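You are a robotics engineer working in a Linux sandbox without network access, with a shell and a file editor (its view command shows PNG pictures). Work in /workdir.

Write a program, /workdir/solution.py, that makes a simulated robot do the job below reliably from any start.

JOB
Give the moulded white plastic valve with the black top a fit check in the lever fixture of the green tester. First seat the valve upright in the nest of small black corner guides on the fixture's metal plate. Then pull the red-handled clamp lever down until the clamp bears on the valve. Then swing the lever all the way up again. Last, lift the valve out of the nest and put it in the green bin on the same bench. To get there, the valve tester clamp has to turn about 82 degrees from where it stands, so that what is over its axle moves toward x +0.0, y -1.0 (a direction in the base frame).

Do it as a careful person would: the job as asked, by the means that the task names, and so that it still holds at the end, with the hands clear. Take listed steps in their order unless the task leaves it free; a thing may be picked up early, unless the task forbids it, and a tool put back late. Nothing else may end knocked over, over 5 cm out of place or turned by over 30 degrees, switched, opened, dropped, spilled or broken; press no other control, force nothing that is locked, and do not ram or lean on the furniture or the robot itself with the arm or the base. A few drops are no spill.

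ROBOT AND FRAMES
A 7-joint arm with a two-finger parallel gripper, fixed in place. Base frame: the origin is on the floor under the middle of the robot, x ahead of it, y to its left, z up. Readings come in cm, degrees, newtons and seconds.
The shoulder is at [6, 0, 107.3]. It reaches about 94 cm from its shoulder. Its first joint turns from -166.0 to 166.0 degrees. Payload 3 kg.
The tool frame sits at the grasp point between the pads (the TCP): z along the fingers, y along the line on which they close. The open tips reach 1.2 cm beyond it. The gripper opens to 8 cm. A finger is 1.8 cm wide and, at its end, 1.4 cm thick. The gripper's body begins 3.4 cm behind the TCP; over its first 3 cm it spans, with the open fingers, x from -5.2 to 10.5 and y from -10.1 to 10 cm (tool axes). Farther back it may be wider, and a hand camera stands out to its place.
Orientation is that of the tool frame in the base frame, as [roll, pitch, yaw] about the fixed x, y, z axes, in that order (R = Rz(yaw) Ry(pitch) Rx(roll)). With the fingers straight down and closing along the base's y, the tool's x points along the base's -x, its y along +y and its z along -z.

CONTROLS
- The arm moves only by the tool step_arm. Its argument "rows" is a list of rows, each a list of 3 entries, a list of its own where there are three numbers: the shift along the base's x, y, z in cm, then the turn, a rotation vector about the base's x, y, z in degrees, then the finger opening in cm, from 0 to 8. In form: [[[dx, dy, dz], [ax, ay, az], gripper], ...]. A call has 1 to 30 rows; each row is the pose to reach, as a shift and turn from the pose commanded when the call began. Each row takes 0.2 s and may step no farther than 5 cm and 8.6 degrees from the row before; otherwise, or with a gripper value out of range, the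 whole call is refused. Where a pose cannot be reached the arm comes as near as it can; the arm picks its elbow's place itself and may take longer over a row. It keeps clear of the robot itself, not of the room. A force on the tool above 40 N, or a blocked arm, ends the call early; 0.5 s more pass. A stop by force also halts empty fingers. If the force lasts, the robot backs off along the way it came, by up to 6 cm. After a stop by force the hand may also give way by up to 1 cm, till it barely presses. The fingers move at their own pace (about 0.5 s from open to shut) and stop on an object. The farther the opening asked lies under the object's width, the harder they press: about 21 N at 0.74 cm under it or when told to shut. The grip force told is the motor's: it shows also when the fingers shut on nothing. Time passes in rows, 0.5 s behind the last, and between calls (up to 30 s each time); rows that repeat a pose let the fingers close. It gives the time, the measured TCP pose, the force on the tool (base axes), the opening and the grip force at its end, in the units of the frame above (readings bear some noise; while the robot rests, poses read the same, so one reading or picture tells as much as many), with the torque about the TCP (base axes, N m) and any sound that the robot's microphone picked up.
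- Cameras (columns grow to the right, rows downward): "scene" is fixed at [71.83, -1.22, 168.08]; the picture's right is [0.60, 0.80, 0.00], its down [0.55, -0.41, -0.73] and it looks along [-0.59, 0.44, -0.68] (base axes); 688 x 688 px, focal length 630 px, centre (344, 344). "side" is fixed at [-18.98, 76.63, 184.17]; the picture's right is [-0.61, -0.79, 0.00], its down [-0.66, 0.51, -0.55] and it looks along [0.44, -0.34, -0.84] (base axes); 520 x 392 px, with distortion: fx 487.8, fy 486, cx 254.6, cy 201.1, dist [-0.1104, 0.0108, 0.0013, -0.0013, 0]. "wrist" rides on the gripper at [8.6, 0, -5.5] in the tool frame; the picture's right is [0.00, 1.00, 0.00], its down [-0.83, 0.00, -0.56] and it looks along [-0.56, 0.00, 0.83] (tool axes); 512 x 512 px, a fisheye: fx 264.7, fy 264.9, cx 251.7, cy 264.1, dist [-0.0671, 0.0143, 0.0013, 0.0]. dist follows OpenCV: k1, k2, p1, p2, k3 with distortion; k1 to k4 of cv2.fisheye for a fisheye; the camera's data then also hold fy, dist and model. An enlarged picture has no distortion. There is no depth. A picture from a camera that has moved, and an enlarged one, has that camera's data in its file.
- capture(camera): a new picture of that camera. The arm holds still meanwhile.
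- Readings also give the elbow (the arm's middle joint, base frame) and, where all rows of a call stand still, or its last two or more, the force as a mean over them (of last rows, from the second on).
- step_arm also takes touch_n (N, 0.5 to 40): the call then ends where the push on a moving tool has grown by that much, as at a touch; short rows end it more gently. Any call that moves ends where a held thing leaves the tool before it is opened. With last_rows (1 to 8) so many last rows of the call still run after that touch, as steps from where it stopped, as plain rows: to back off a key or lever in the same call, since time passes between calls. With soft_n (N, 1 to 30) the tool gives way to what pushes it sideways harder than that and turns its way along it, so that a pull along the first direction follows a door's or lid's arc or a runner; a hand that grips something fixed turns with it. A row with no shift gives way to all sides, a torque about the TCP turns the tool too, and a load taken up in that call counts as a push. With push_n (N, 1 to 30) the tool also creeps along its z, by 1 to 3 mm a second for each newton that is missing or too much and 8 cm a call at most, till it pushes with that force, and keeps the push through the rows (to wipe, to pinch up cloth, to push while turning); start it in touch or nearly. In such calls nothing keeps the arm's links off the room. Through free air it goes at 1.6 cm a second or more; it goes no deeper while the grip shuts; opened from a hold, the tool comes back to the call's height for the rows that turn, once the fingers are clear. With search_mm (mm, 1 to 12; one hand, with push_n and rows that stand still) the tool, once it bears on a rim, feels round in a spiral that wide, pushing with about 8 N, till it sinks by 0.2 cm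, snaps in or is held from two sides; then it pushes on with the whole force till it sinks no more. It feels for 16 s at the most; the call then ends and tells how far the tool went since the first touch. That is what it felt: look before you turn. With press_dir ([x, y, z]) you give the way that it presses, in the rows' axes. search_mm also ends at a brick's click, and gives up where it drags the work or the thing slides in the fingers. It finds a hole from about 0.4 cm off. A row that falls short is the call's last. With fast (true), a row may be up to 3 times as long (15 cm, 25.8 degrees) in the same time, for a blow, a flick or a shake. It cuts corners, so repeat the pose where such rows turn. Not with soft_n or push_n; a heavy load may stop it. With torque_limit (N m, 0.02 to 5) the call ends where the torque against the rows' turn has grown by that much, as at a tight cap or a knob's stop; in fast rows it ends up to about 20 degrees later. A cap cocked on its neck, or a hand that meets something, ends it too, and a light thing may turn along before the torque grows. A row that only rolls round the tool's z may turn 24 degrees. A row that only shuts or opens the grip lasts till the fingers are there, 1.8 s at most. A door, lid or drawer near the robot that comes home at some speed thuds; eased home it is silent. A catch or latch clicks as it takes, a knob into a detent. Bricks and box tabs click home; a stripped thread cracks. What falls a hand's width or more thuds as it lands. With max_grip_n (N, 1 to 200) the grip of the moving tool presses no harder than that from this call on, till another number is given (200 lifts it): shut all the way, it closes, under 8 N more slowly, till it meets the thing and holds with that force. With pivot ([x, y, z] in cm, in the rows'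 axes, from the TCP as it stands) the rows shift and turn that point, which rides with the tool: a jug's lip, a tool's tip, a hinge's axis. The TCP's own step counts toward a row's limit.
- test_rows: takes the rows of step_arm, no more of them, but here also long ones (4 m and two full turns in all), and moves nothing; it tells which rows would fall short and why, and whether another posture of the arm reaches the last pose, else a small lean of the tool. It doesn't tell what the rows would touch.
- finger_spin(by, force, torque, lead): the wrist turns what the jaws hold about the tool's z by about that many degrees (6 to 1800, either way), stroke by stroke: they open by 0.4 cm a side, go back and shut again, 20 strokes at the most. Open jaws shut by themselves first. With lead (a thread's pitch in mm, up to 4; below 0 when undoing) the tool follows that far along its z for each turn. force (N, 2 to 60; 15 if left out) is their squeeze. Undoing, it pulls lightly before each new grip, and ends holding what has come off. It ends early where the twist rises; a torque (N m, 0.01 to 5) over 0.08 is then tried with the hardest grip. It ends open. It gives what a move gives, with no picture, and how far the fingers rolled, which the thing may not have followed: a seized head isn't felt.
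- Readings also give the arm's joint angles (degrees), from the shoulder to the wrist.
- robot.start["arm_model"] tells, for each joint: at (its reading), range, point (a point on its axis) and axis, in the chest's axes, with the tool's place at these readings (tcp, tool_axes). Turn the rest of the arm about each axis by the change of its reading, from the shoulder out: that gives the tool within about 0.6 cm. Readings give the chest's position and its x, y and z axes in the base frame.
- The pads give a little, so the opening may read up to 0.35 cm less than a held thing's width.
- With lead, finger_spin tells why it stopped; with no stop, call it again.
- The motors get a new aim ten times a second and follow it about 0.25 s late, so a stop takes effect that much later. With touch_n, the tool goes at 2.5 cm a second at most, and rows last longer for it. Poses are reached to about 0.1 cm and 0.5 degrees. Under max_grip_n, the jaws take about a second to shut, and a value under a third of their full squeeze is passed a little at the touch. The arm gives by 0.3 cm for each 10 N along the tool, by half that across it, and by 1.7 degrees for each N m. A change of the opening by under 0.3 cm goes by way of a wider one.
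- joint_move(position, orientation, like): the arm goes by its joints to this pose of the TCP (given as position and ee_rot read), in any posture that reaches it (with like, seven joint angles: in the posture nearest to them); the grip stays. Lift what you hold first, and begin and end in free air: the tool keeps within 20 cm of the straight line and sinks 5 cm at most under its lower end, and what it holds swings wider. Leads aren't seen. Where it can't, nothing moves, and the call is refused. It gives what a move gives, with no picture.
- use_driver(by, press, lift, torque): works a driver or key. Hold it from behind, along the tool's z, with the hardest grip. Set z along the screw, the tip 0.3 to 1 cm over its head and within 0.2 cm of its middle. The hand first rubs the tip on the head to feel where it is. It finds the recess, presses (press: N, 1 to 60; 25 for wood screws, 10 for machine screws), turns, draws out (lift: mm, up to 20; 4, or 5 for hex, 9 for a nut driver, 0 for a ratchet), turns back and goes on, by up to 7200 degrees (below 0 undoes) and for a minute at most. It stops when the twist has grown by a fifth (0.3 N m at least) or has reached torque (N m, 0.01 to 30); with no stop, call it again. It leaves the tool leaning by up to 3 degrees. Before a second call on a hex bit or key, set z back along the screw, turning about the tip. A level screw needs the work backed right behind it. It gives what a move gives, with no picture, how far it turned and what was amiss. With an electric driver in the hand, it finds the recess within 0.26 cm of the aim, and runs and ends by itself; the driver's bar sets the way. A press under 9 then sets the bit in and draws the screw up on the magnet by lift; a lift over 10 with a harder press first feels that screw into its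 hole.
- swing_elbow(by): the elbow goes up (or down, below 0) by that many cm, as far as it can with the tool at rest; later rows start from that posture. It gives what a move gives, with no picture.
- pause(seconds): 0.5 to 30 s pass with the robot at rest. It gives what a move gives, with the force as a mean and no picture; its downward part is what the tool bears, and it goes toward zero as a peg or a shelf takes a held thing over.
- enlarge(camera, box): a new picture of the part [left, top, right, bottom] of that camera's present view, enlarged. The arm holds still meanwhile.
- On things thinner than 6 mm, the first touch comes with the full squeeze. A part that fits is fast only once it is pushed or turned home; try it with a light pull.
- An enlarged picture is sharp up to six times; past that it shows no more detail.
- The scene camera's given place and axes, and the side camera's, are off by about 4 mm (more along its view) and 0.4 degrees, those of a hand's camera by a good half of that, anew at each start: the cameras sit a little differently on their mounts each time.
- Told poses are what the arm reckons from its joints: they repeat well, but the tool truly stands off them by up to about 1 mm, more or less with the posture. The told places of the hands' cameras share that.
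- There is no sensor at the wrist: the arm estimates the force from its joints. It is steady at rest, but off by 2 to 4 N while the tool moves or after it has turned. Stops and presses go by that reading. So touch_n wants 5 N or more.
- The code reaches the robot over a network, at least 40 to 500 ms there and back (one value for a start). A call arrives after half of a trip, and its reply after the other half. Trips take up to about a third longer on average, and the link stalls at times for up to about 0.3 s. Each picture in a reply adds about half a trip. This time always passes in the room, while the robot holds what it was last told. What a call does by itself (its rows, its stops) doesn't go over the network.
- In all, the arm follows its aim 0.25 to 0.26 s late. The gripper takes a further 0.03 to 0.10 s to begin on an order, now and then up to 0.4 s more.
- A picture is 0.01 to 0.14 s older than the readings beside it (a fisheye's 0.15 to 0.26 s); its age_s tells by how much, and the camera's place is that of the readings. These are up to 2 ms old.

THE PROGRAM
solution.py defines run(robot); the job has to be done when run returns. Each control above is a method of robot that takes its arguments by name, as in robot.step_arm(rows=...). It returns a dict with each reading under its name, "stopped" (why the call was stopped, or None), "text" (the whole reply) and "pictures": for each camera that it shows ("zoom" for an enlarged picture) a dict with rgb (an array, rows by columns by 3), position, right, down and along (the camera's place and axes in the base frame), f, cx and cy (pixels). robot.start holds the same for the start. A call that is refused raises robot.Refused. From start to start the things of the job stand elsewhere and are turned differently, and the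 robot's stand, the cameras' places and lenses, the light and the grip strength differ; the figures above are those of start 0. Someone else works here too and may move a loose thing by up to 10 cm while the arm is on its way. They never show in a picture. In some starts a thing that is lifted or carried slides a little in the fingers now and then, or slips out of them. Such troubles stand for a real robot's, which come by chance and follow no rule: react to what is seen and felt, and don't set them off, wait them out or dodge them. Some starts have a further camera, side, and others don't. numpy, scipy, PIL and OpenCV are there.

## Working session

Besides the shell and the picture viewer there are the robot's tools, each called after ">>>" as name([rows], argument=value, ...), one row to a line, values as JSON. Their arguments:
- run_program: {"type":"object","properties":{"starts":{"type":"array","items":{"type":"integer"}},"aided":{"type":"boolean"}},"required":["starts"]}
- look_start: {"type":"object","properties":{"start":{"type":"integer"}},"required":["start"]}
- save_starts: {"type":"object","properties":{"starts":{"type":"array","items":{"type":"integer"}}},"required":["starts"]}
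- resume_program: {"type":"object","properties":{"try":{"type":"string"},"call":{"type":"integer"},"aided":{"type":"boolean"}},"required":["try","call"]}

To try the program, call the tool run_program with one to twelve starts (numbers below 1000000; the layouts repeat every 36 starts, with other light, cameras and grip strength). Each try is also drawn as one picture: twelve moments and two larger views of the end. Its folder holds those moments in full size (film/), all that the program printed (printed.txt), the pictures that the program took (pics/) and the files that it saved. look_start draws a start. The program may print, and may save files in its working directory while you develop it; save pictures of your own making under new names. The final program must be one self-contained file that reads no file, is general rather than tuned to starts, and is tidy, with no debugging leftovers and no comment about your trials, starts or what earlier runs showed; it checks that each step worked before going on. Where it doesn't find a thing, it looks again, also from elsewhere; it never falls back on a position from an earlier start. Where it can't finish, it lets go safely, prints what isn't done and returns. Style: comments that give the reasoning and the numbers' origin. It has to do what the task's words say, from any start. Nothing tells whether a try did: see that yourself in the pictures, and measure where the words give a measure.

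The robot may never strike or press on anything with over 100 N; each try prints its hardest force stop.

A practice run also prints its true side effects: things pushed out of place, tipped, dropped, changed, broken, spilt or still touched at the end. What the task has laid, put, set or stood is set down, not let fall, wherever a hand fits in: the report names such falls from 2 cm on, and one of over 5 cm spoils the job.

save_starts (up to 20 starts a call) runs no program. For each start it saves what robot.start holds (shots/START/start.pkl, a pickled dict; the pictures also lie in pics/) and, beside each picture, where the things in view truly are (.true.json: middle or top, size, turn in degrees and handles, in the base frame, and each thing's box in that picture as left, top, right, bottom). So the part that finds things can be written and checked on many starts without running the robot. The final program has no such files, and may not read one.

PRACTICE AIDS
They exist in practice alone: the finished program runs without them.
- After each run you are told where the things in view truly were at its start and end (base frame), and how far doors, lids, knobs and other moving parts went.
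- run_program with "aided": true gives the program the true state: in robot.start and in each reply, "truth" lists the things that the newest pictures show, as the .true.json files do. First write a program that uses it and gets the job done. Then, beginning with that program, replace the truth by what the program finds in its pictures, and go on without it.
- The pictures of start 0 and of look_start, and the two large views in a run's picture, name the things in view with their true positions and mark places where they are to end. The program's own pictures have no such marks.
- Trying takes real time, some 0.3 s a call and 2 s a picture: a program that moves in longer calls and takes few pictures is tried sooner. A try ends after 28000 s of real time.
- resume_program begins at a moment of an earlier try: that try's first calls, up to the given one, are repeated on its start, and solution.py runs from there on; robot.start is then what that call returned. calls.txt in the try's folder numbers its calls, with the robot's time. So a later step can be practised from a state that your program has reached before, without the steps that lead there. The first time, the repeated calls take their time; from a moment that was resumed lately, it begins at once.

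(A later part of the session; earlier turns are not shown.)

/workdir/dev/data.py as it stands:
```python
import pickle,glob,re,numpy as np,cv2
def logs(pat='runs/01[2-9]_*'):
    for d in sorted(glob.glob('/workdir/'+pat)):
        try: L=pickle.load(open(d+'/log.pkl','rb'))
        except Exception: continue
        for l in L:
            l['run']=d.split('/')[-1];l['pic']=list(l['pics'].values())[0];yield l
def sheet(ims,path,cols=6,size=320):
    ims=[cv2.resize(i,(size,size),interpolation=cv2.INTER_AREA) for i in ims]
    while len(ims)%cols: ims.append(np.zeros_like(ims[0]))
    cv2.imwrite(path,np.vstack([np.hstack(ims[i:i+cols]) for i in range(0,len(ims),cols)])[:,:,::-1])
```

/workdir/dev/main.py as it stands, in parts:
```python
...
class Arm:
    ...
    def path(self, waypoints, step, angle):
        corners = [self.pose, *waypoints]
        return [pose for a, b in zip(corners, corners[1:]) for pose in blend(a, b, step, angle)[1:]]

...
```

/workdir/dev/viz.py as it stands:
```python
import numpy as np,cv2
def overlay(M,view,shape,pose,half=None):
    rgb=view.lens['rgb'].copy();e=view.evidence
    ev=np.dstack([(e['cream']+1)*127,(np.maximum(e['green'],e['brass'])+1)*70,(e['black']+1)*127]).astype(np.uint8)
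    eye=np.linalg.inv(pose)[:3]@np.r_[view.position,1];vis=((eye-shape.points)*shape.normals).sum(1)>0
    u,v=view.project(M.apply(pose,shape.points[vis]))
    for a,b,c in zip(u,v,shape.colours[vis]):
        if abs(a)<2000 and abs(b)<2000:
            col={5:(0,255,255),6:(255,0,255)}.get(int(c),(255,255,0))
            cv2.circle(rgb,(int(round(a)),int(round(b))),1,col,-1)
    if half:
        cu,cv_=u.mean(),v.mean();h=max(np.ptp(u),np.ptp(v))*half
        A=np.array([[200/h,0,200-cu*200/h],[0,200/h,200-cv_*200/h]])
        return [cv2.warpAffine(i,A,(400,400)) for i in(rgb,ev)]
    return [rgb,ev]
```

```bash
cd /workdir && sed -n 800,1160p solution.py
```

```text
                found.append((self.sight_valve(ranked[0]), self.valve))
                if found[-1][0] > SURE:
                    return
                ranked = ranked[norm(ranked - ranked[0], axis=1) > 8]
        _, self.valve = max(found, key=lambda item: item[0])
        if self.valve is None:
            raise Trouble("the valve is not to be seen")

    def check_grasp(self, view):
        """The valve may slide or swing between the pads. Its coil is as dark as they are, which blunts the fit, so
        a change is believed only if it matches clearly better than any shift within the camera's own error."""
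        tool = self.arm.pose
        expected = tool @ inv(self.grasp)
        _, to_beat = fit(VALVE, [view], both_ways(expected), (0.1, 0.1, 0.1), (0, 0, 0), rounds=6)
        valve, match = fit(VALVE, [view], both_ways(expected), (0.5, 0.2, 0.5), (0, 8, 0), axes=tool[:3, :3])
        if match > max(SURE, to_beat + 0.1):
            valve = min(both_ways(valve), key=lambda pose: norm(between(pose, expected)[1]))
            aside = between(valve, expected)[0] @ tool[:3, 1]  # the pads keep it centred between them
            self.grasp = inv(moved(valve, aside * tool[:3, 1])) @ tool

    def seated(self):
        """Seen from where the nest was measured, so that the camera's own error drops out: upright, along the
        nest, and within the 0.8 of play that the guides leave it."""
        seat = self.bench.nest @ shift(z=FOOT)
        self.travel(self.bench.nest @ AT_NEST)
        return self.sight_valve(seat[:3, 3]) > 0 and any(near(self.valve, pose, 0.7, 8) for pose in both_ways(seat))

    def binned(self):
        """Seen from above, with the hand clear: its centre is within the walls and under the rim."""
        self.find_loose_things(self.look_from(self.outlooks(self.valve)[0]))
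        if not self.sight_valve(self.valve[:3, 3]):
            self.search_valve()
        return inside((inv(self.bench.bin) @ self.valve)[:3, 3], ((-6, 6), (-9, 9), (0, 5)))

    # ------------------------------------------------ choosing how to take the valve and where to put it
    def nest_places(self):
        """Poses for the valve, each with a cost."""
        return [(0, pose) for pose in both_ways(self.bench.nest @ shift(z=FOOT))]

    def bin_places(self):
        return [(abs(y), self.bench.bin @ shift(0, y, BIN_FLOOR[2] + FOOT) @ turn("z", yaw))
                for y in (0, -2.5, 2.5) for yaw in range(0, 360, 20)]

    def free_places(self, rest=np.eye(4)):
        """Resting like this on the bench or the plate's front; each costs what it takes to stand it up from there."""
        bench = self.bench
        spots = np.vstack([bench.spots(((-12, 37), (-26, -19)), 7), bench.spots(((-5, 5), (-8, -8)), 5)])
        if bench.bin is not None:
            spots = spots[~inside(apply(inv(bench.bin), spots)[:, :2], BIN_FLOOR[:2])]
        places = np.array([shift(*spot) @ turn("z", yaw) @ rest for spot in spots for yaw in range(0, 360, 30)])
        places, maps = bench.floors().settle(places), bench.maps()
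        grasps = cheapest([item for item in GRASPS if serves(item[1], rest) and serves(item[1], np.eye(4))], 8)
        costs = np.min([cost + effort(maps, places @ grasp) for cost, grasp in grasps], axis=0, initial=30)
        return list(zip(costs + norm(places[:, :2, 3] - self.arm.pose[:2, 3], axis=1) / 20, places))

    def best_places(self, places, grasp, tool, maps):
        """The six cheapest places that have room for the valve and the hand. The farther the hand has to turn from
        `tool`, the longer the valve is in the air."""
        costs, places = map(np.array, zip(*places))
        costs = (costs + tightness(maps, raised(places, MARGINS[0] + 0.5), VALVE_HULL) + effort(maps, places @ grasp)
                 + abs(twist(places @ grasp) - twist(tool)) / 100)
        return cheapest(zip(costs, places), 6)

    def choose_grasp(self, places, limit):
        """The cheapest grasp under the limit that has room and is within reach, both at the valve and at one of the
        places, and the pose in which the hand comes in to it; both in the valve's frame."""
        maps, choices = self.bench.maps(), []
        for cost, grasp in GRASPS:
            picks = np.array([moved(self.valve @ grasp, 0, (0, 0, skew)) for skew in SKEWS])
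            free = [not any(near(pick, pose, 2, 10) for pose in self.barred) for pick in picks]
            costs = np.where(free, cost + effort(maps, picks) + abs(SKEWS) / 4, np.inf)
            for cost, pick in cheapest(zip(costs, picks), 1):
                choices += [(cost + more, grasp, pick, place @ grasp)
                            for more, place in self.best_places(places, grasp, pick, maps) if cost + more < limit]
        for _, grasp, pick, put in cheapest(choices, 80):
            if self.arm.reaches(standoff(pick), pick, way_out(pick)[1], way_out(put)[1], put, standoff(put)):
                return grasp, inv(self.valve) @ pick
        return None

    def choose_drag(self):
        """The cheapest straight way, level and clear, on which to slide the valve to where a grasp has room: the
        hand's pose on its top, in the valve's frame, and the shift."""
        valve, maps, (bare,), choices = self.valve, self.bench.maps(), self.bench.maps(margins=[0]), []
        costs, grasps = map(np.array, zip(*(item for item in GRASPS if serves(item[1], valve))))
        height = apply(valve, VALVE_HULL)[:, 2].max() + 1.2  # with the finger tips on its middle, or on its body
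        tools = np.array([shift(*(valve @ shift(z=z))[:2, 3], height) @ turn("z", yaw) @ hand(lean)
                          for z in (0, -2) for yaw in range(0, 360, 30) for lean in (0, -25, 25)])
        for heading, length in itertools.product(range(0, 360, 20), (5, 10, 15)):
            way = np.array([shift(*turn("z", heading)[:2, 0] * part) for part in np.linspace(0, length, 6)])
            # It starts in touch with what it lies against, and may brush the nest's low guides.
            if abs(bare.rise(way[1:] @ valve, VALVE_HULL)).max() < 0.5:
                cost = (costs + effort(maps, way[-1] @ valve @ grasps)).min() + length / 5
                choices += [(cost + more, tool, way[-1])
                            for more, tool in zip(effort(maps, way[:, None] @ tools).max(axis=0), tools)]
        for _, tool, slide in cheapest(choices, 20):
            if self.arm.reaches(standoff(tool), tool, slide @ tool, standoff(slide @ tool)):
                return inv(valve) @ tool, slide[:3, 3]
        return None

    def choose_place(self, places):
        """The same for the valve as it sits in the fingers now."""
        for _, place in self.best_places(places, self.grasp, self.arm.pose, self.bench.maps()):
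            put = place @ self.grasp
            if self.arm.reaches(way_out(put)[1], put, standoff(put)):
                return place
        return None

    # ------------------------------------------------ moving the valve
    def travel(self, pose):
        """With the hand empty; False if the arm fell short."""
        arm = self.arm
        arm.opening = OPEN
        if near(arm.pose, pose, 0.3, 1) or arm.follow(*self.bench.route(arm.pose, pose, HAND_HULL, self.valve)):
            return True
        if arm.stopped:
            raise Trouble(f"something is in the arm's way ({arm.stopped})")
        return False

    def holding(self):
        return self.grasp is not None and 2.4 < self.arm.width < 4.8  # the coil or the body, any way round

    def close_in(self, approach):
        """Go to the standoff of this pose in the valve's frame, and look again. The valve's pose; or None if the arm
        falls short or the valve is not seen where it was taken to be, and then the next try comes another way."""
        expected = self.valve
        if not self.travel(standoff(expected @ approach)):
            self.search_valve()  # for its outlook, where the arm straightens
        elif self.sight_valve(expected[:3, 3]):
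            for pose in both_ways(self.valve):
                if near(pose, expected, 1.2, 15):
                    return pose
        self.barred.append(expected @ approach)
        return None

    def drag(self, approach, by):
        """The shut fingers press on the valve's top and slide it; their rubber holds better than the bench."""
        arm, valve = self.arm, self.close_in(approach)
        if valve is not None:
            arm.fingers(0)
            if arm.feel(raised(valve @ approach, 1.2), raised(valve @ approach, -0.7), force=6):
                arm.follow(moved(arm.pose, by), step=0.5, push_n=6, press_dir=[0, 0, -1])
            arm.follow(raised(arm.pose, 1.2), standoff(arm.pose))
            self.valve = None

    def pick(self, grasp, approach):
        """False if the fingers did not get the valve."""
        arm, valve = self.arm, self.close_in(approach)
        if valve is None:
            return False
        self.valve = None
        if arm.follow(standoff(valve @ approach), valve @ approach, step=1.0, touch_n=10):
            arm.fingers(0)
            self.grasp = grasp if arm.width < 4 else approach  # wider, the pads have jammed on the coil's corners
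        else:
            self.barred.append(valve @ approach)
        if self.holding() and arm.follow(*way_out(arm.pose)) and self.holding():
            return True
        self.let_go()
        return False

    def carry(self, places):
        """Take the valve to one of the places and lower it till it stands there. The way is made in legs of about
        12 cm, with a look after each; False if the valve is lost, or does not get down to any place."""
        arm, balked = self.arm, False
        for _ in range(16):
            place = self.choose_place(places()) if self.holding() else None
            if place is None:
                return False
            put = place @ self.grasp
            low, over = way_out(put)
            if near(arm.pose, over, 0.6, 3):
                # The foot meets its support 1.2 below `low`. At a touch sooner than that, something is in the way or
                # the valve has slid down in the fingers; that is worth one more look and try.
                if arm.follow(over, low, step=1.0, touch_n=8):
                    arm.feel(raised(put, -1.2), force=6)
                if near(arm.pose, put, 1.3, 5):
                    return self.holding()
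                arm.follow(over)
                if balked:
                    return False
                balked = True
            else:
                route = self.bench.route(arm.pose, over, load(self.grasp))
                if not arm.follow(*(route[:9] if len(route) > 12 else route)):
                    return False
            if self.holding():
                close, wide = self.look(), self.look("scene")
                self.check_grasp(close)
                self.track_loose_things(close.without_hand())
                self.track_loose_things(wide)
        return False

    def let_go(self):
        """Open the hand and draw it back; a valve still in it is first lowered onto what is under it."""
        arm = self.arm
        if self.holding():
            drop = self.bench.floors().rise(arm.pose @ inv(self.grasp), VALVE_HULL)
            if drop < -1.4:
                arm.feel(raised(arm.pose, drop - 1), force=6)
            self.valve = arm.pose @ inv(self.grasp)
        self.grasp = None
        arm.fingers(OPEN)
        arm.follow(standoff(arm.pose))

    def bring(self, places, arrived):
        """Move the valve till it has been set down in one of the places, not dropped there, and is seen to stay."""
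        for attempt in range(ATTEMPTS):
            if self.valve is None:
                self.search_valve()
            # Where no one grasp serves both ends, the valve is stood up at a free place and taken anew. Where there
            # is no room even for that, it is first moved there as it lies.
            as_it_lies = partial(self.free_places, RESTS[np.argmax(RESTS[:, 2, :3] @ self.valve[2, :3])])
            for limit, goal in itertools.product((LAST_RESORT, np.inf), (places, self.free_places, as_it_lies)):
                plan = self.choose_grasp(goal(), limit)
                if plan:
                    break
            if not plan:
                # It may have been seen wrongly, so it is sought anew, from one side and the other. Failing that, it
                # is slid out of its corner.
                way = self.choose_drag() if attempt % 2 else None
                if way:
                    self.drag(*way)
                else:
                    self.travel(self.bench.nest @ self.outlooks(self.valve)[attempt // 2 % 2])
                    self.search_valve()
            elif self.pick(*plan):
                placed = self.carry(goal)
                if not placed and not self.carry(self.free_places):
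                    self.carry(as_it_lies)
                self.let_go()
                if self.arm.joints[1] > 35:  # a flat grasp lays the arm on its side; it straightens at an outlook
                    self.look_from(self.outlooks(self.arm.pose)[0])
                if placed and goal is places and arrived():
                    return
        raise Trouble("the hand cannot take the valve, or cannot get it to its place")

    # ------------------------------------------------ working the lever
    def on_handle(self, angle, radius=GRIP_RADIUS, aside=0.0):
        """The fingers pinch the handle from its sides and let it turn between the pads. While the lever is up, a
        lean of 30 keeps the wrist from under the shelf; less of it, lower down, folds the arm less."""
        point = (lever(angle) @ shift(aside, -radius))[:3, 3]
        return self.bench.nest @ shift(*point) @ hand(np.interp(angle, (0, LEVER_UP), (22, 30)))

    def off_handle(self):
        return moved(self.on_handle(self.angle) @ shift(z=-5), -3 * self.bench.nest[:3, 1])

    def sight_lever(self):
        """The cameras' errors come to 5 degrees of the lever, so they overrule what is known only by more than 7."""
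        angles = np.arange(-5, 95, 0.5)
        poses = [self.bench.nest @ lever(angle) for angle in angles]
        scores, matches = agreement(HANDLE, [self.look(), self.look("scene")], poses)
        best = scores.argmax()
        if matches[best] > SEEN and abs(angles[best] - self.angle) > 7:
            self.angle = angles[best]

    def has_handle(self):
        return 1.6 < self.arm.width < 2.8  # it is 2.2 thick

    def take_handle(self):
        if self.travel(self.off_handle()):
            self.sight_lever()
            if self.arm.follow(self.off_handle(), self.on_handle(self.angle), step=1.0, touch_n=10):
                self.arm.fingers(0, squeeze=20)  # light enough for the handle to turn between the pads

    def leave_handle(self):
        self.arm.fingers(OPEN)
        self.arm.follow(self.off_handle())
        self.sight_lever()

    def feel_lever(self):
        """Note the lever's angle from where the hand is; the hand's place and the force in the lever's frame."""
        _, y, z = (inv(self.bench.nest @ PIVOT) @ self.arm.pose)[:3, 3]
        self.angle = np.degrees(np.arctan2(z, -y))
        frame = self.bench.nest @ lever(self.angle)
        return (inv(frame) @ self.arm.pose)[:3, 3], self.arm.force @ frame[:3, :3]

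    def arc(self, by):
        """The way on by so many degrees. The axle is known to some millimetres only, so each arc begins where the
        hand is and yields to the strain on it: 0.02 cm per N, the arm's own give, beyond the reading's 4 N error."""
        place, force = self.feel_lever()
        aside, inward, _ = place + 0.02 * (force - np.clip(force, -4, 4))
        return [self.on_handle(self.angle + a, -inward, aside) for a in np.linspace(0, by, int(abs(by) / 4) + 2)[1:]]

    def swing(self, end):
        """Swing the lever toward this angle till it is stopped; False if the handle is lost or nothing stops it."""
        way = np.sign(end - LEVER_UP / 2)
        for _ in range(25):
            _, force = self.feel_lever()
            left = way * (end - self.angle)
            if not self.has_handle() or left < -LEVER_SLACK:
                return False
            if way * force[2] < -8:  # more than the reading's error and the lever's friction together
                self.arm.rest(1.0)
                return True
            # The last 3 degrees go one at a time: against a stop, each adds about 7 N.
            self.arm.follow(*self.arc(way * np.clip(left - 3, 1, 18)), touch_n=25)
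        return False

    def work_lever(self, end):
        """True if the lever has met a stop at about this angle."""
        for _ in range(3):
            if not self.has_handle():
                self.take_handle()
            if self.swing(end):
                return abs(self.angle - end) < LEVER_SLACK
            self.leave_handle()
        return False

    def lower_lever(self):
        return self.work_lever(0)  # the clamp meets the valve's top with the lever about level

    def raise_lever(self):
        for _ in range(2):
            stopped = self.work_lever(LEVER_UP)
            self.leave_handle()
            if stopped and self.angle > LEVER_UP - LEVER_SLACK:
                return
        raise Trouble("the lever does not go all the way up")

    # ------------------------------------------------ the steps in their order
    def check_fit(self):
        """The clamp has borne on the valve if it was stopped there, and the valve was seated before and after."""
        for _ in range(3):
            self.done = 0
            self.bring(self.nest_places, self.seated)
            self.done = 1
            bore = self.lower_lever()
            self.done += bore
            self.raise_lever()
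            if self.seated() and bore:
                self.done = 3
                return
        raise Trouble("the clamp does not come down on the valve")

    def store_valve(self):
        for outlook in OUTLOOKS if self.bench.bin is None else self.outlooks(self.bench.bin):
            self.find_loose_things(self.look_from(outlook))
            if self.bench.bin is not None:
                self.bring(self.bin_places, self.binned)
                self.done = 4
                return
        raise Trouble("the bin is not to be seen")


def run(robot):
    job = Job(robot)
    try:
        job.find_fixture()
        job.check_fit()
        job.store_valve()
    except (Trouble, robot.Refused) as why:
        print(f"Stopped: {why}. Not done: {'; '.join(STEPS[job.done:])}.")
        if job.arm.opening < OPEN:
            job.let_go()
```

```bash
cd /workdir && for d in runs/050_*; do echo "== $d: printed: $(cat $d/printed.txt | head -3)"; done; ls runs/050_start206587; head -30 runs/050_start206587/calls.txt; cat dev/lg.py | head -60
```

```text
== runs/050_start182688: printed: 
== runs/050_start206587: printed: 
== runs/050_start225087: printed: 
== runs/050_start243048: printed: 
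== runs/050_start322013: printed: 
== runs/050_start36219: printed: 
== runs/050_start363241: printed: 
== runs/050_start436866: printed: 
== runs/050_start462877: printed: 
== runs/050_start500228: printed: 
== runs/050_start825510: printed: 
== runs/050_start87658: printed: 
calls.txt
film
film.png
pics
printed.txt
solution.py
1 4.0 s test_rows
2 9.4 s step_arm
3 11.2 s step_arm
4 11.4 s capture
5 12.1 s enlarge
6 17.9 s step_arm
7 18.2 s enlarge
8 24.0 s step_arm
9 24.3 s capture
10 26.1 s enlarge
11 29.1 s test_rows
12 34.3 s step_arm
13 38.7 s step_arm
14 39.0 s enlarge
15 44.6 s step_arm
16 46.3 s step_arm
17 47.7 s step_arm
18 48.0 s test_rows
19 51.3 s step_arm
20 51.6 s capture
21 52.4 s capture
22 54.4 s test_rows
23 57.7 s step_arm
24 58.0 s capture
25 58.6 s capture
26 60.7 s test_rows
27 63.8 s step_arm
28 64.0 s capture
29 64.7 s capture
30 66.6 s test_rows
import sys,time,pickle,glob; sys.path.insert(0,'/workdir/dev')
import main as M
from main import *
from data import sheet
from viz import overlay
np.set_printoptions(precision=2,suppress=True,linewidth=200)
def P(t,dz=0,key='centre'): return shift(*t[key])@turn('z',t.get('yaw',0))@shift(z=dz)
def logs(*pats):
    for pat in pats:
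      for d in sorted(glob.glob('/workdir/runs/'+pat)):
        try: L=pickle.load(open(d+'/log.pkl','rb'))
        except Exception: continue
        for l in L:
            if 'bench' not in l: break
            l['run']=d.split('/')[-1];l['cam'],l['pic']=list(l['pics'].items())[0]
            if l['bench']:
                l['B']=B=Bench(l['bench'][0]);B.bin,B.cuff=l['bench'][1:]
            yield l
def V(l): return View(l['pic'],l['B'].nest,l['tint'] if l['cam'] in('wrist','zoom') else None)
```

View /workdir/runs/050_start206587/film.png

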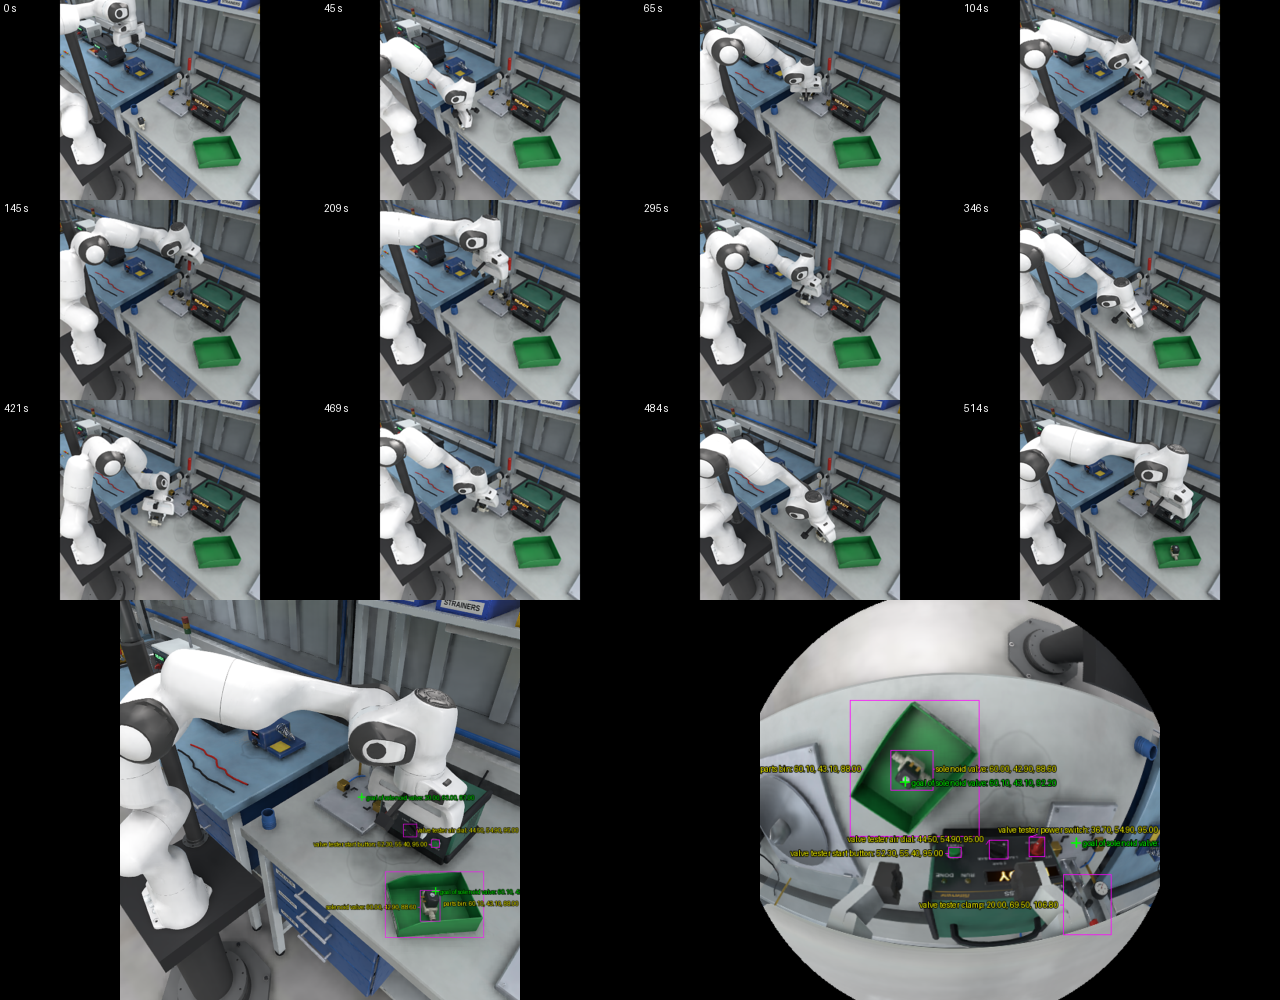

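```bash
cd /workdir && ls runs/050_start206587/pics | grep png | tr '\n' ' '; echo; cat runs/050_start206587/calls.txt | awk '{printf "%s:%s:%s ", $1,$2,$4; for(i=5;i<=NF;i++) printf "%s_",$i; if (NR%8==0) print ""}'; cat > dev/cs.py <<'E'
import sys,glob,cv2,numpy as np,os
def sheet(run,out,kinds=('zoom','wrist'),lo=0,hi=9999,size=180,cols=9):
    fs=[f for f in sorted(glob.glob(f'/workdir/runs/{run}/pics/*.png')) if any(k in os.path.basename(f) for k in kinds) and lo<=int(os.path.basename(f).split('_')[0])<=hi]
    ims=[]
    for f in fs:
        im=cv2.imread(f)
        if 'wrist' in f: im=im[100:400,100:400]
        im=cv2.resize(im,(size,size),interpolation=cv2.INTER_AREA)
        cv2.putText(im,os.path.basename(f)[:5],(2,14),0,0.5,(0,255,255),1)
        ims.append(im)
    while len(ims)%cols: ims.append(np.zeros((size,size,3),np.uint8))
    cv2.imwrite(out,np.vstack([np.hstack(ims[i:i+cols]) for i in range(0,len(ims),cols)]))
if __name__=='__main__':
    sheet(sys.argv[1],sys.argv[2],lo=int(sys.argv[3]) if len(sys.argv)>3 else 0)
E
python dev/cs.py 050_start206587 /tmp/s1.png 0
```

```text
000_scene.png 000_side.png 000_wrist.png 005_wrist.png 006_zoom.png 009_zoom.png 012_wrist.png 013_zoom.png 019_zoom.png 027_wrist.png 028_scene.png 032_wrist.png 033_scene.png 037_wrist.png 038_scene.png 042_wrist.png 043_scene.png 052_zoom.png 055_wrist.png 056_scene.png 090_wrist.png 091_scene.png 093_zoom.png 098_wrist.png 103_zoom.png 113_wrist.png 114_zoom.png 119_zoom.png 129_wrist.png 130_zoom.png 134_zoom.png 140_wrist.png 141_zoom.png 145_zoom.png 149_zoom.png 156_wrist.png 157_scene.png 160_wrist.png 161_scene.png 164_wrist.png 165_scene.png 173_zoom.png 180_wrist.png 181_scene.png 184_wrist.png 185_scene.png 191_wrist.png 192_zoom.png 196_zoom.png 203_wrist.png 204_scene.png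 207_wrist.png 208_scene.png 216_zoom.png 223_wrist.png 224_scene.png 227_wrist.png 228_scene.png 231_wrist.png 232_scene.png 240_zoom.png 247_wrist.png 248_scene.png 251_wrist.png 252_scene.png 255_wrist.png 256_scene.png 259_wrist.png 260_scene.png 263_wrist.png 264_scene.png 272_wrist.png 273_zoom.png 
1:4.0:test_rows 2:9.4:step_arm 3:11.2:step_arm 4:11.4:capture 5:12.1:enlarge 6:17.9:step_arm 7:18.2:enlarge 8:24.0:step_arm 
9:24.3:capture 10:26.1:enlarge 11:29.1:test_rows 12:34.3:step_arm 13:38.7:step_arm 14:39.0:enlarge 15:44.6:step_arm 16:46.3:step_arm 
17:47.7:step_arm 18:48.0:test_rows 19:51.3:step_arm 20:51.6:capture 21:52.4:capture 22:54.4:test_rows 23:57.7:step_arm 24:58.0:capture 
25:58.6:capture 26:60.7:test_rows 27:63.8:step_arm 28:64.0:capture 29:64.7:capture 30:66.6:test_rows 31:70.1:step_arm 32:70.4:capture 
33:71.0:capture 34:72.9:test_rows 35:74.9:step_arm 36:76.8:step_arm 37:78.0:step_arm 38:79.5:step_arm 39:82.4:step_arm 40:82.6:enlarge 
41:88.9:step_arm 42:89.2:capture 43:90.0:capture 44:94.7:step_arm 45:97.5:step_arm 46:100.8:step_arm 47:104.1:step_arm 48:107.4:step_arm 
49:110.7:step_arm 50:113.0:step_arm 51:114.2:step_arm 52:115.4:step_arm 53:116.6:step_arm 54:117.8:step_arm 55:119.6:pause 56:122.9:step_arm 
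57:126.1:step_arm 58:129.4:step_arm 59:132.7:step_arm 60:135.0:step_arm 61:136.2:step_arm 62:137.4:step_arm 63:138.6:step_arm 64:139.8:step_arm 
65:141.0:step_arm 66:142.8:pause 67:144.8:step_arm 68:146.4:step_arm 69:146.7:capture 70:147.6:capture 71:153.7:step_arm 72:154.0:enlarge 
73:162.8:step_arm 74:165.3:step_arm 75:167.3:joint_move 76:167.6:capture 77:170.3:test_rows 78:175.9:step_arm 79:179.9:step_arm 80:180.2:enlarge 
81:187.4:step_arm 82:188.6:step_arm 83:190.0:step_arm 84:191.3:step_arm 85:192.9:step_arm 86:198.4:step_arm 87:199.6:step_arm 88:199.9:capture 
89:201.7:enlarge 90:208.9:test_rows 91:214.3:step_arm 92:216.1:step_arm 93:216.3:enlarge 94:220.1:step_arm 95:224.8:step_arm 96:229.8:step_arm 
97:232.8:step_arm 98:234.3:step_arm 99:238.6:step_arm 100:240.5:joint_move 101:240.7:capture 102:242.2:enlarge 103:246.6:test_rows 104:251.5:step_arm 
105:251.8:enlarge 106:255.9:step_arm 107:256.9:step_arm 108:258.5:step_arm 109:263.3:step_arm 110:263.6:capture 111:265.1:enlarge 112:267.7:test_rows 
113:272.9:step_arm 114:274.5:step_arm 115:274.8:enlarge 116:278.9:test_rows 117:281.8:step_arm 118:282.1:enlarge 119:288.0:step_arm 120:289.6:step_arm 
121:291.0:step_arm 122:291.7:test_rows 123:294.9:step_arm 124:295.1:capture 125:295.9:capture 126:298.5:test_rows 127:301.6:step_arm 128:301.9:capture 
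129:302.6:capture 130:305.6:test_rows 131:308.8:step_arm 132:309.1:capture 133:309.8:capture 134:312.2:test_rows 135:314.2:step_arm 136:316.1:step_arm 
137:317.6:step_arm 138:319.2:step_arm 139:321.1:test_rows 140:324.1:step_arm 141:324.4:enlarge 142:331.0:step_arm 143:333.1:step_arm 144:334.5:step_arm 
145:334.8:test_rows 146:338.2:step_arm 147:338.5:capture 148:339.3:capture 149:341.6:test_rows 150:344.8:step_arm 151:345.1:capture 152:345.9:capture 
153:349.8:test_rows 154:353.1:step_arm 155:354.5:step_arm 156:356.0:step_arm 157:360.4:step_arm 158:360.7:capture 159:363.1:enlarge 160:369.1:test_rows 
161:374.5:step_arm 162:374.8:enlarge 163:382.1:step_arm 164:383.8:step_arm 165:385.1:step_arm 166:386.1:test_rows 167:389.3:step_arm 168:389.6:capture 
169:390.6:capture 170:394.5:test_rows 171:397.1:step_arm 172:397.3:capture 173:398.1:capture 174:401.8:test_rows 175:403.8:step_arm 176:405.6:step_arm 
177:406.8:step_arm 178:408.4:step_arm 179:410.7:test_rows 180:414.7:step_arm 181:414.9:enlarge 182:420.9:step_arm 183:422.8:step_arm 184:424.1:step_arm 
185:424.9:test_rows 186:428.1:step_arm 187:428.4:capture 188:429.2:capture 189:432.1:test_rows 190:435.4:step_arm 191:435.6:capture 192:436.4:capture 
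193:439.6:test_rows 194:442.0:step_arm 195:442.2:capture 196:443.0:capture 197:445.2:test_rows 198:447.2:step_arm 199:449.0:step_arm 200:450.3:step_arm 
201:451.8:step_arm 202:453.6:test_rows 203:456.6:step_arm 204:456.8:enlarge 205:462.7:step_arm 206:464.4:step_arm 207:465.7:step_arm 208:466.1:test_rows 
209:469.2:step_arm 210:469.5:capture 211:470.2:capture 212:473.3:test_rows 213:476.5:step_arm 214:476.7:capture 215:477.5:capture 216:479.9:test_rows 
217:483.3:step_arm 218:483.6:capture 219:484.4:capture 220:486.6:test_rows 221:489.8:step_arm 222:490.0:capture 223:490.9:capture 224:493.1:test_rows 
225:496.1:step_arm 226:496.4:capture 227:497.1:capture 228:499.2:test_rows 229:501.3:step_arm 230:503.2:step_arm 231:504.4:step_arm 232:505.9:step_arm 
233:510.5:step_arm 234:512.0:joint_move 235:512.2:capture 236:513.9:enlarge 
```

View /tmp/s1.png

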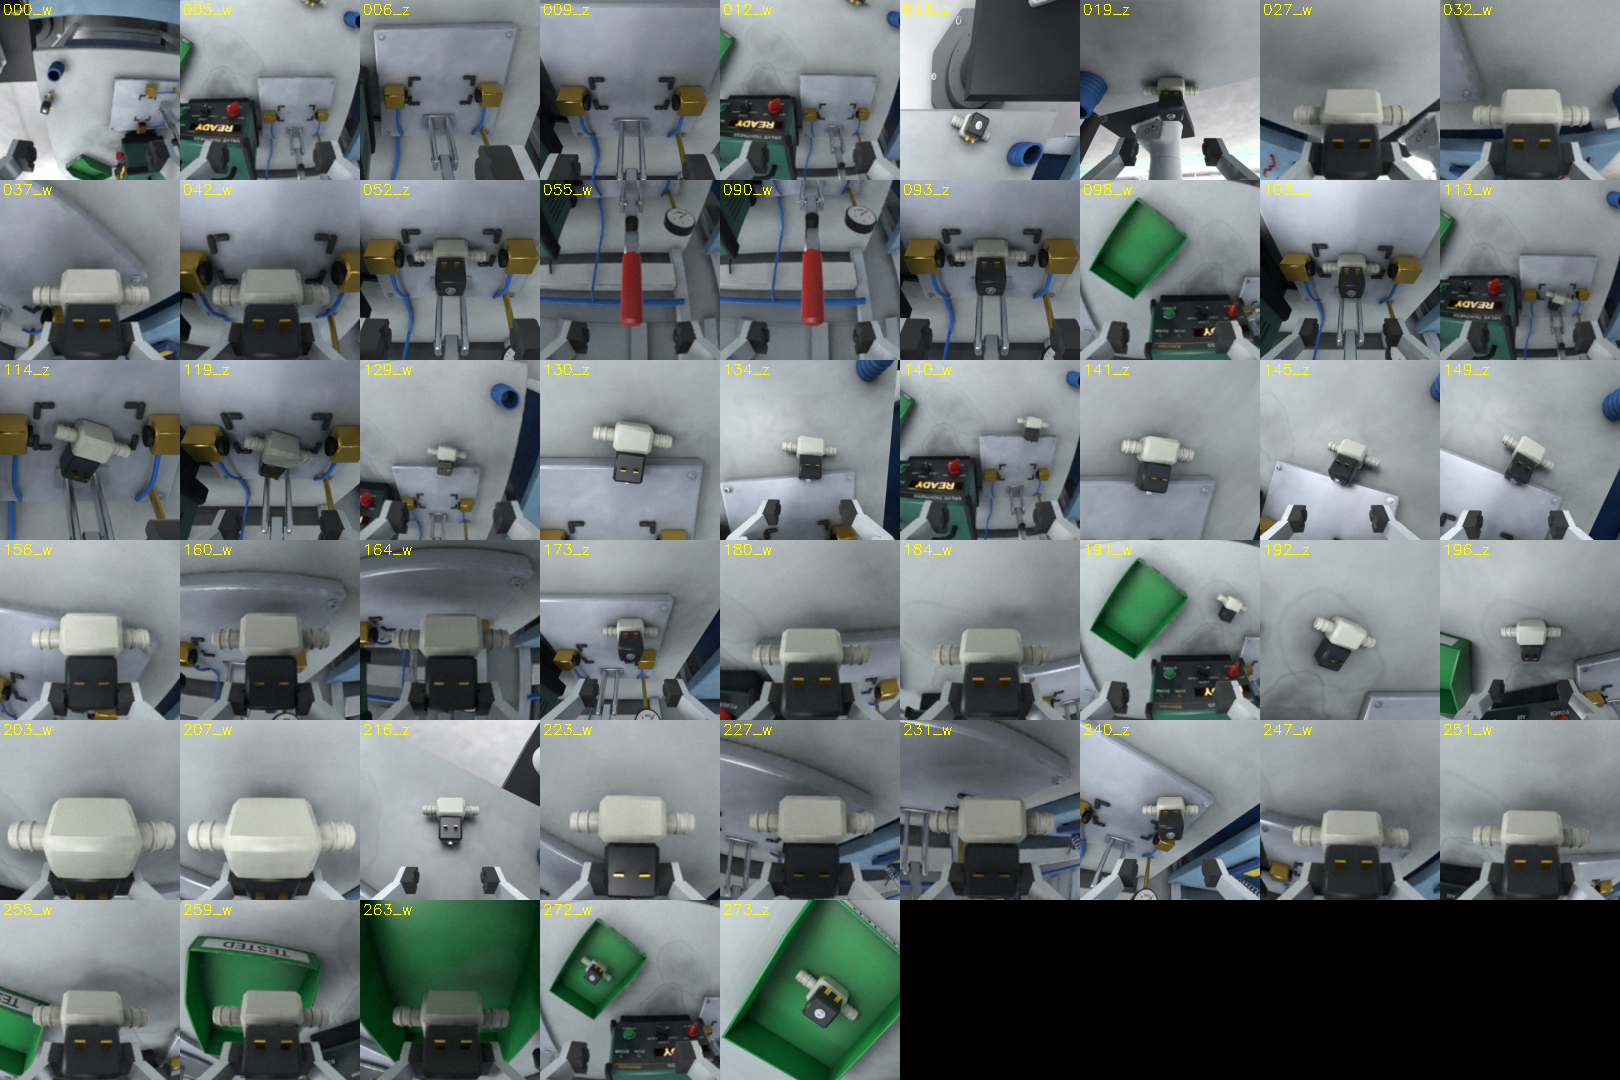

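```bash
cd /workdir && cat > dev/picks.py <<'E'
import sys,glob
for d in sorted(glob.glob('/workdir/runs/'+sys.argv[1]+'*')):
    L=[l.split() for l in open(d+'/calls.txt')]
    s=''.join({'test_rows':'t','step_arm':'s','capture':'c','enlarge':'E','joint_move':'j','pause':'p'}.get(l[3],'?') for l in L)
    print(d.split('/')[-1].ljust(18), s.count('Esss'), s.count('E'), s)
E
python dev/picks.py 050; python dev/cs.py 050_start182688 /tmp/s1.png 0
```

```text
050_start182688    6 16 tscEsEscEtsEssstssssjcEtsEsssssscEtsEtsEssstscctsssscEtsEssstscctscctsssstsEssstscctsssssEsccsssssssssssspssssssssspssccsEssjctssEssstscctscctscctscctssssscE
050_start206587    9 20 tsscEsEscEtssEssstscctscctscctscctsssssEsccssssssssssspsssssssssspssccsEssjctssEssssssscEtssEssssssjcEtsEsssscEtssEtsEssstscctscctscctsssstsEssstscctscctsssscEtsEssstscctscctsssstsEssstscctscctscctsssstsEssstscctscctscctscctscctsssssjcE
050_start225087    2 8 tsscEsEscEtssEssstscctscctscctsssssEsccsssssssssspsssssssssspssccsEssjctssEssstscctscctscctssssscE
050_start243048    2 8 tssjcEsEscEtsEssstscctscctscctsssssEsccsssssssssspssssssssspssccsEssctssEssstscctscctscctscctscctssssscE
050_start322013    2 8 tscEsEscEtsEssstscctscctsssssEsccsssssssssssspssssssssspssccsEssjctssEssstscctscctscctscctscctssssscE
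050_start36219     2 8 tscEsEscEtssEssstscctscctscctsssssEsccssssssssssspssssssssspssccsEssjctssEssstscctscctscctscctscctssssscE
050_start363241    2 9 tscEsEscEtsEssstscctscctscctscctsssssEsccsssssssssssspsssssssssspssccsEssjctssEtssEssstscctscctscctscctscctscctsssssccE
050_start436866    2 8 tssjcEsEscEtssEssstscctscctscctsssssEsccssssssssssspssssssssspssccsEssjctssEssstscctscctscctscctscctssssscE
050_start462877    3 10 tscEsEscEtssEssstscctscctssssscEtssEssstsssssEsccsssssssssssspssssssssspssccsEssjctssEssstscctscctscctsssssjcE
050_start500228    2 8 tscEsEscEtsEssstscctscctscctscctsssssEsccssssssssssspssssssssspssccsEssjctssEssstscctscctscctscctssssscE
050_start825510    2 9 tscEsEscEtssEssstscctscctscctscctsssssEsccsssssssssspssssssssspssccsEssjctssEtsEssstscctscctscctscctssssscE
050_start87658     2 8 tsscEsEscEtsEssstscctscctsssssEsccssssssssssspsssssssssspssccsEssjctssEssstscctscctscctscctscctsssssjcE
```

View /tmp/s1.png

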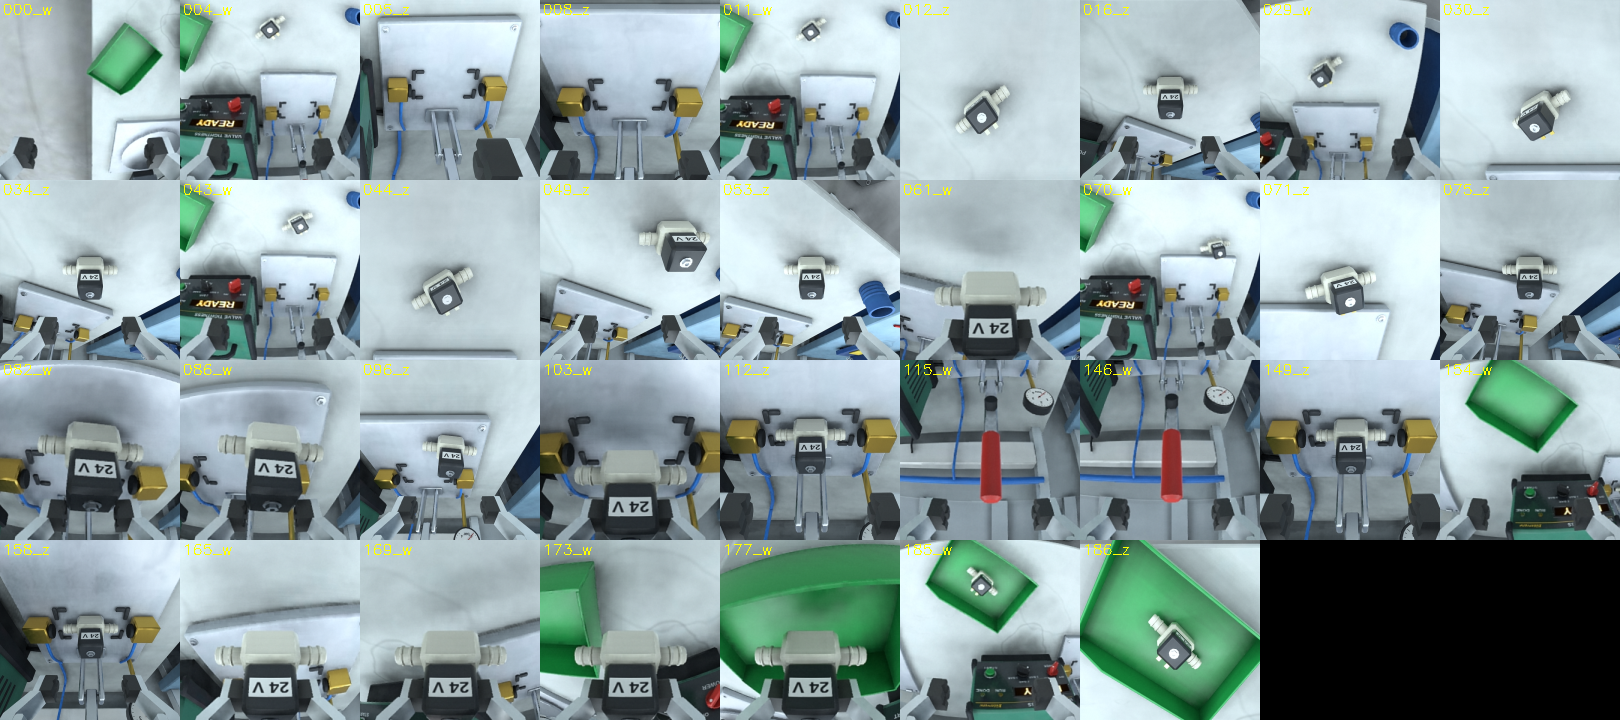

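```bash
cd /workdir && cat build.sh && tail -c 200 dev/b_plan.py | cat -A | tail -4 && printf '\n' >> dev/b_plan.py && ./build.sh final && grep -n -B3 '^# ------' solution.py | head -60; cp solution.py dev/final_v2.py; python - <<'E'
import random
random.seed(77)
used=[225087, 825510, 243048, 462877, 363241, 36219, 436866, 500228, 206587, 182688, 322013, 87658]
done={u%36 for u in used}
rest=[l for l in range(36) if l not in done]
random.shuffle(rest)
seq=rest+random.sample(sorted(done),len(done))
print(len(rest)); nums=[36*random.randrange(300,27000)+l for l in seq]
for i in range(0,36,12): print(nums[i:i+12])
E
```

```text
#!/bin/bash
cd /workdir; cat dev/a_see.py dev/b_plan.py dev/c_job.py > dev/main.py
if [ "$1" = final ]; then cp dev/main.py solution.py; else cat dev/main.py dev/z_debug.py > solution.py; fi
python -c "import solution" && wc -l dev/main.py
oints$
        if abs(aside) > 15:$
            heading = bearing(*self.pose[:2, 3]) + 90$
            self.take_posture(self.pose, (heading, tilt * np.cos(np.radians(aside)), 0, elbow, 0, wrist, roll))$
1154 dev/main.py
20-    """The job cannot go on; the text says why."""
21-
22-
23:# ---------------------------------------------------------------- poses (4 x 4 matrices)
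--
74-    return np.all((points >= low) & (points <= high), axis=-1)
75-
76-
77:# ---------------------------------------------------------------- what things look like
--
208-BIN = bin_shape()
209-
210-
211:# ---------------------------------------------------------------- finding things in pictures
--
332-SEEN, SURE = 0.3, 0.5
333-
334-
335:# ---------------------------------------------------------------- the hand, and the room it needs
--
428-    return [raised(tool, 1.2), raised(tool, 1.2) @ shift(z=-2.1)]
429-
430-
431:# ---------------------------------------------------------------- the bench
--
558-    return sorted((choice for choice in choices if np.isfinite(choice[0])), key=lambda choice: choice[0])[:count]
559-
560-
561:# ---------------------------------------------------------------- the arm
--
639-            self.take_posture(self.pose, (heading, tilt * np.cos(np.radians(aside)), 0, elbow, 0, wrist, roll))
640-
641-
642:# ---------------------------------------------------------------- the job
24
[95603, 106281, 246873, 833273, 671510, 527067, 713080, 841598, 646315, 100800, 128576, 956178]
[845277, 883403, 260932, 887467, 398758, 114314, 122765, 691340, 554879, 104374, 932776, 935869]
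[645414, 136419, 331590, 535431, 750517, 927192, 662038, 154099, 425348, 635653, 77321, 921228]
```

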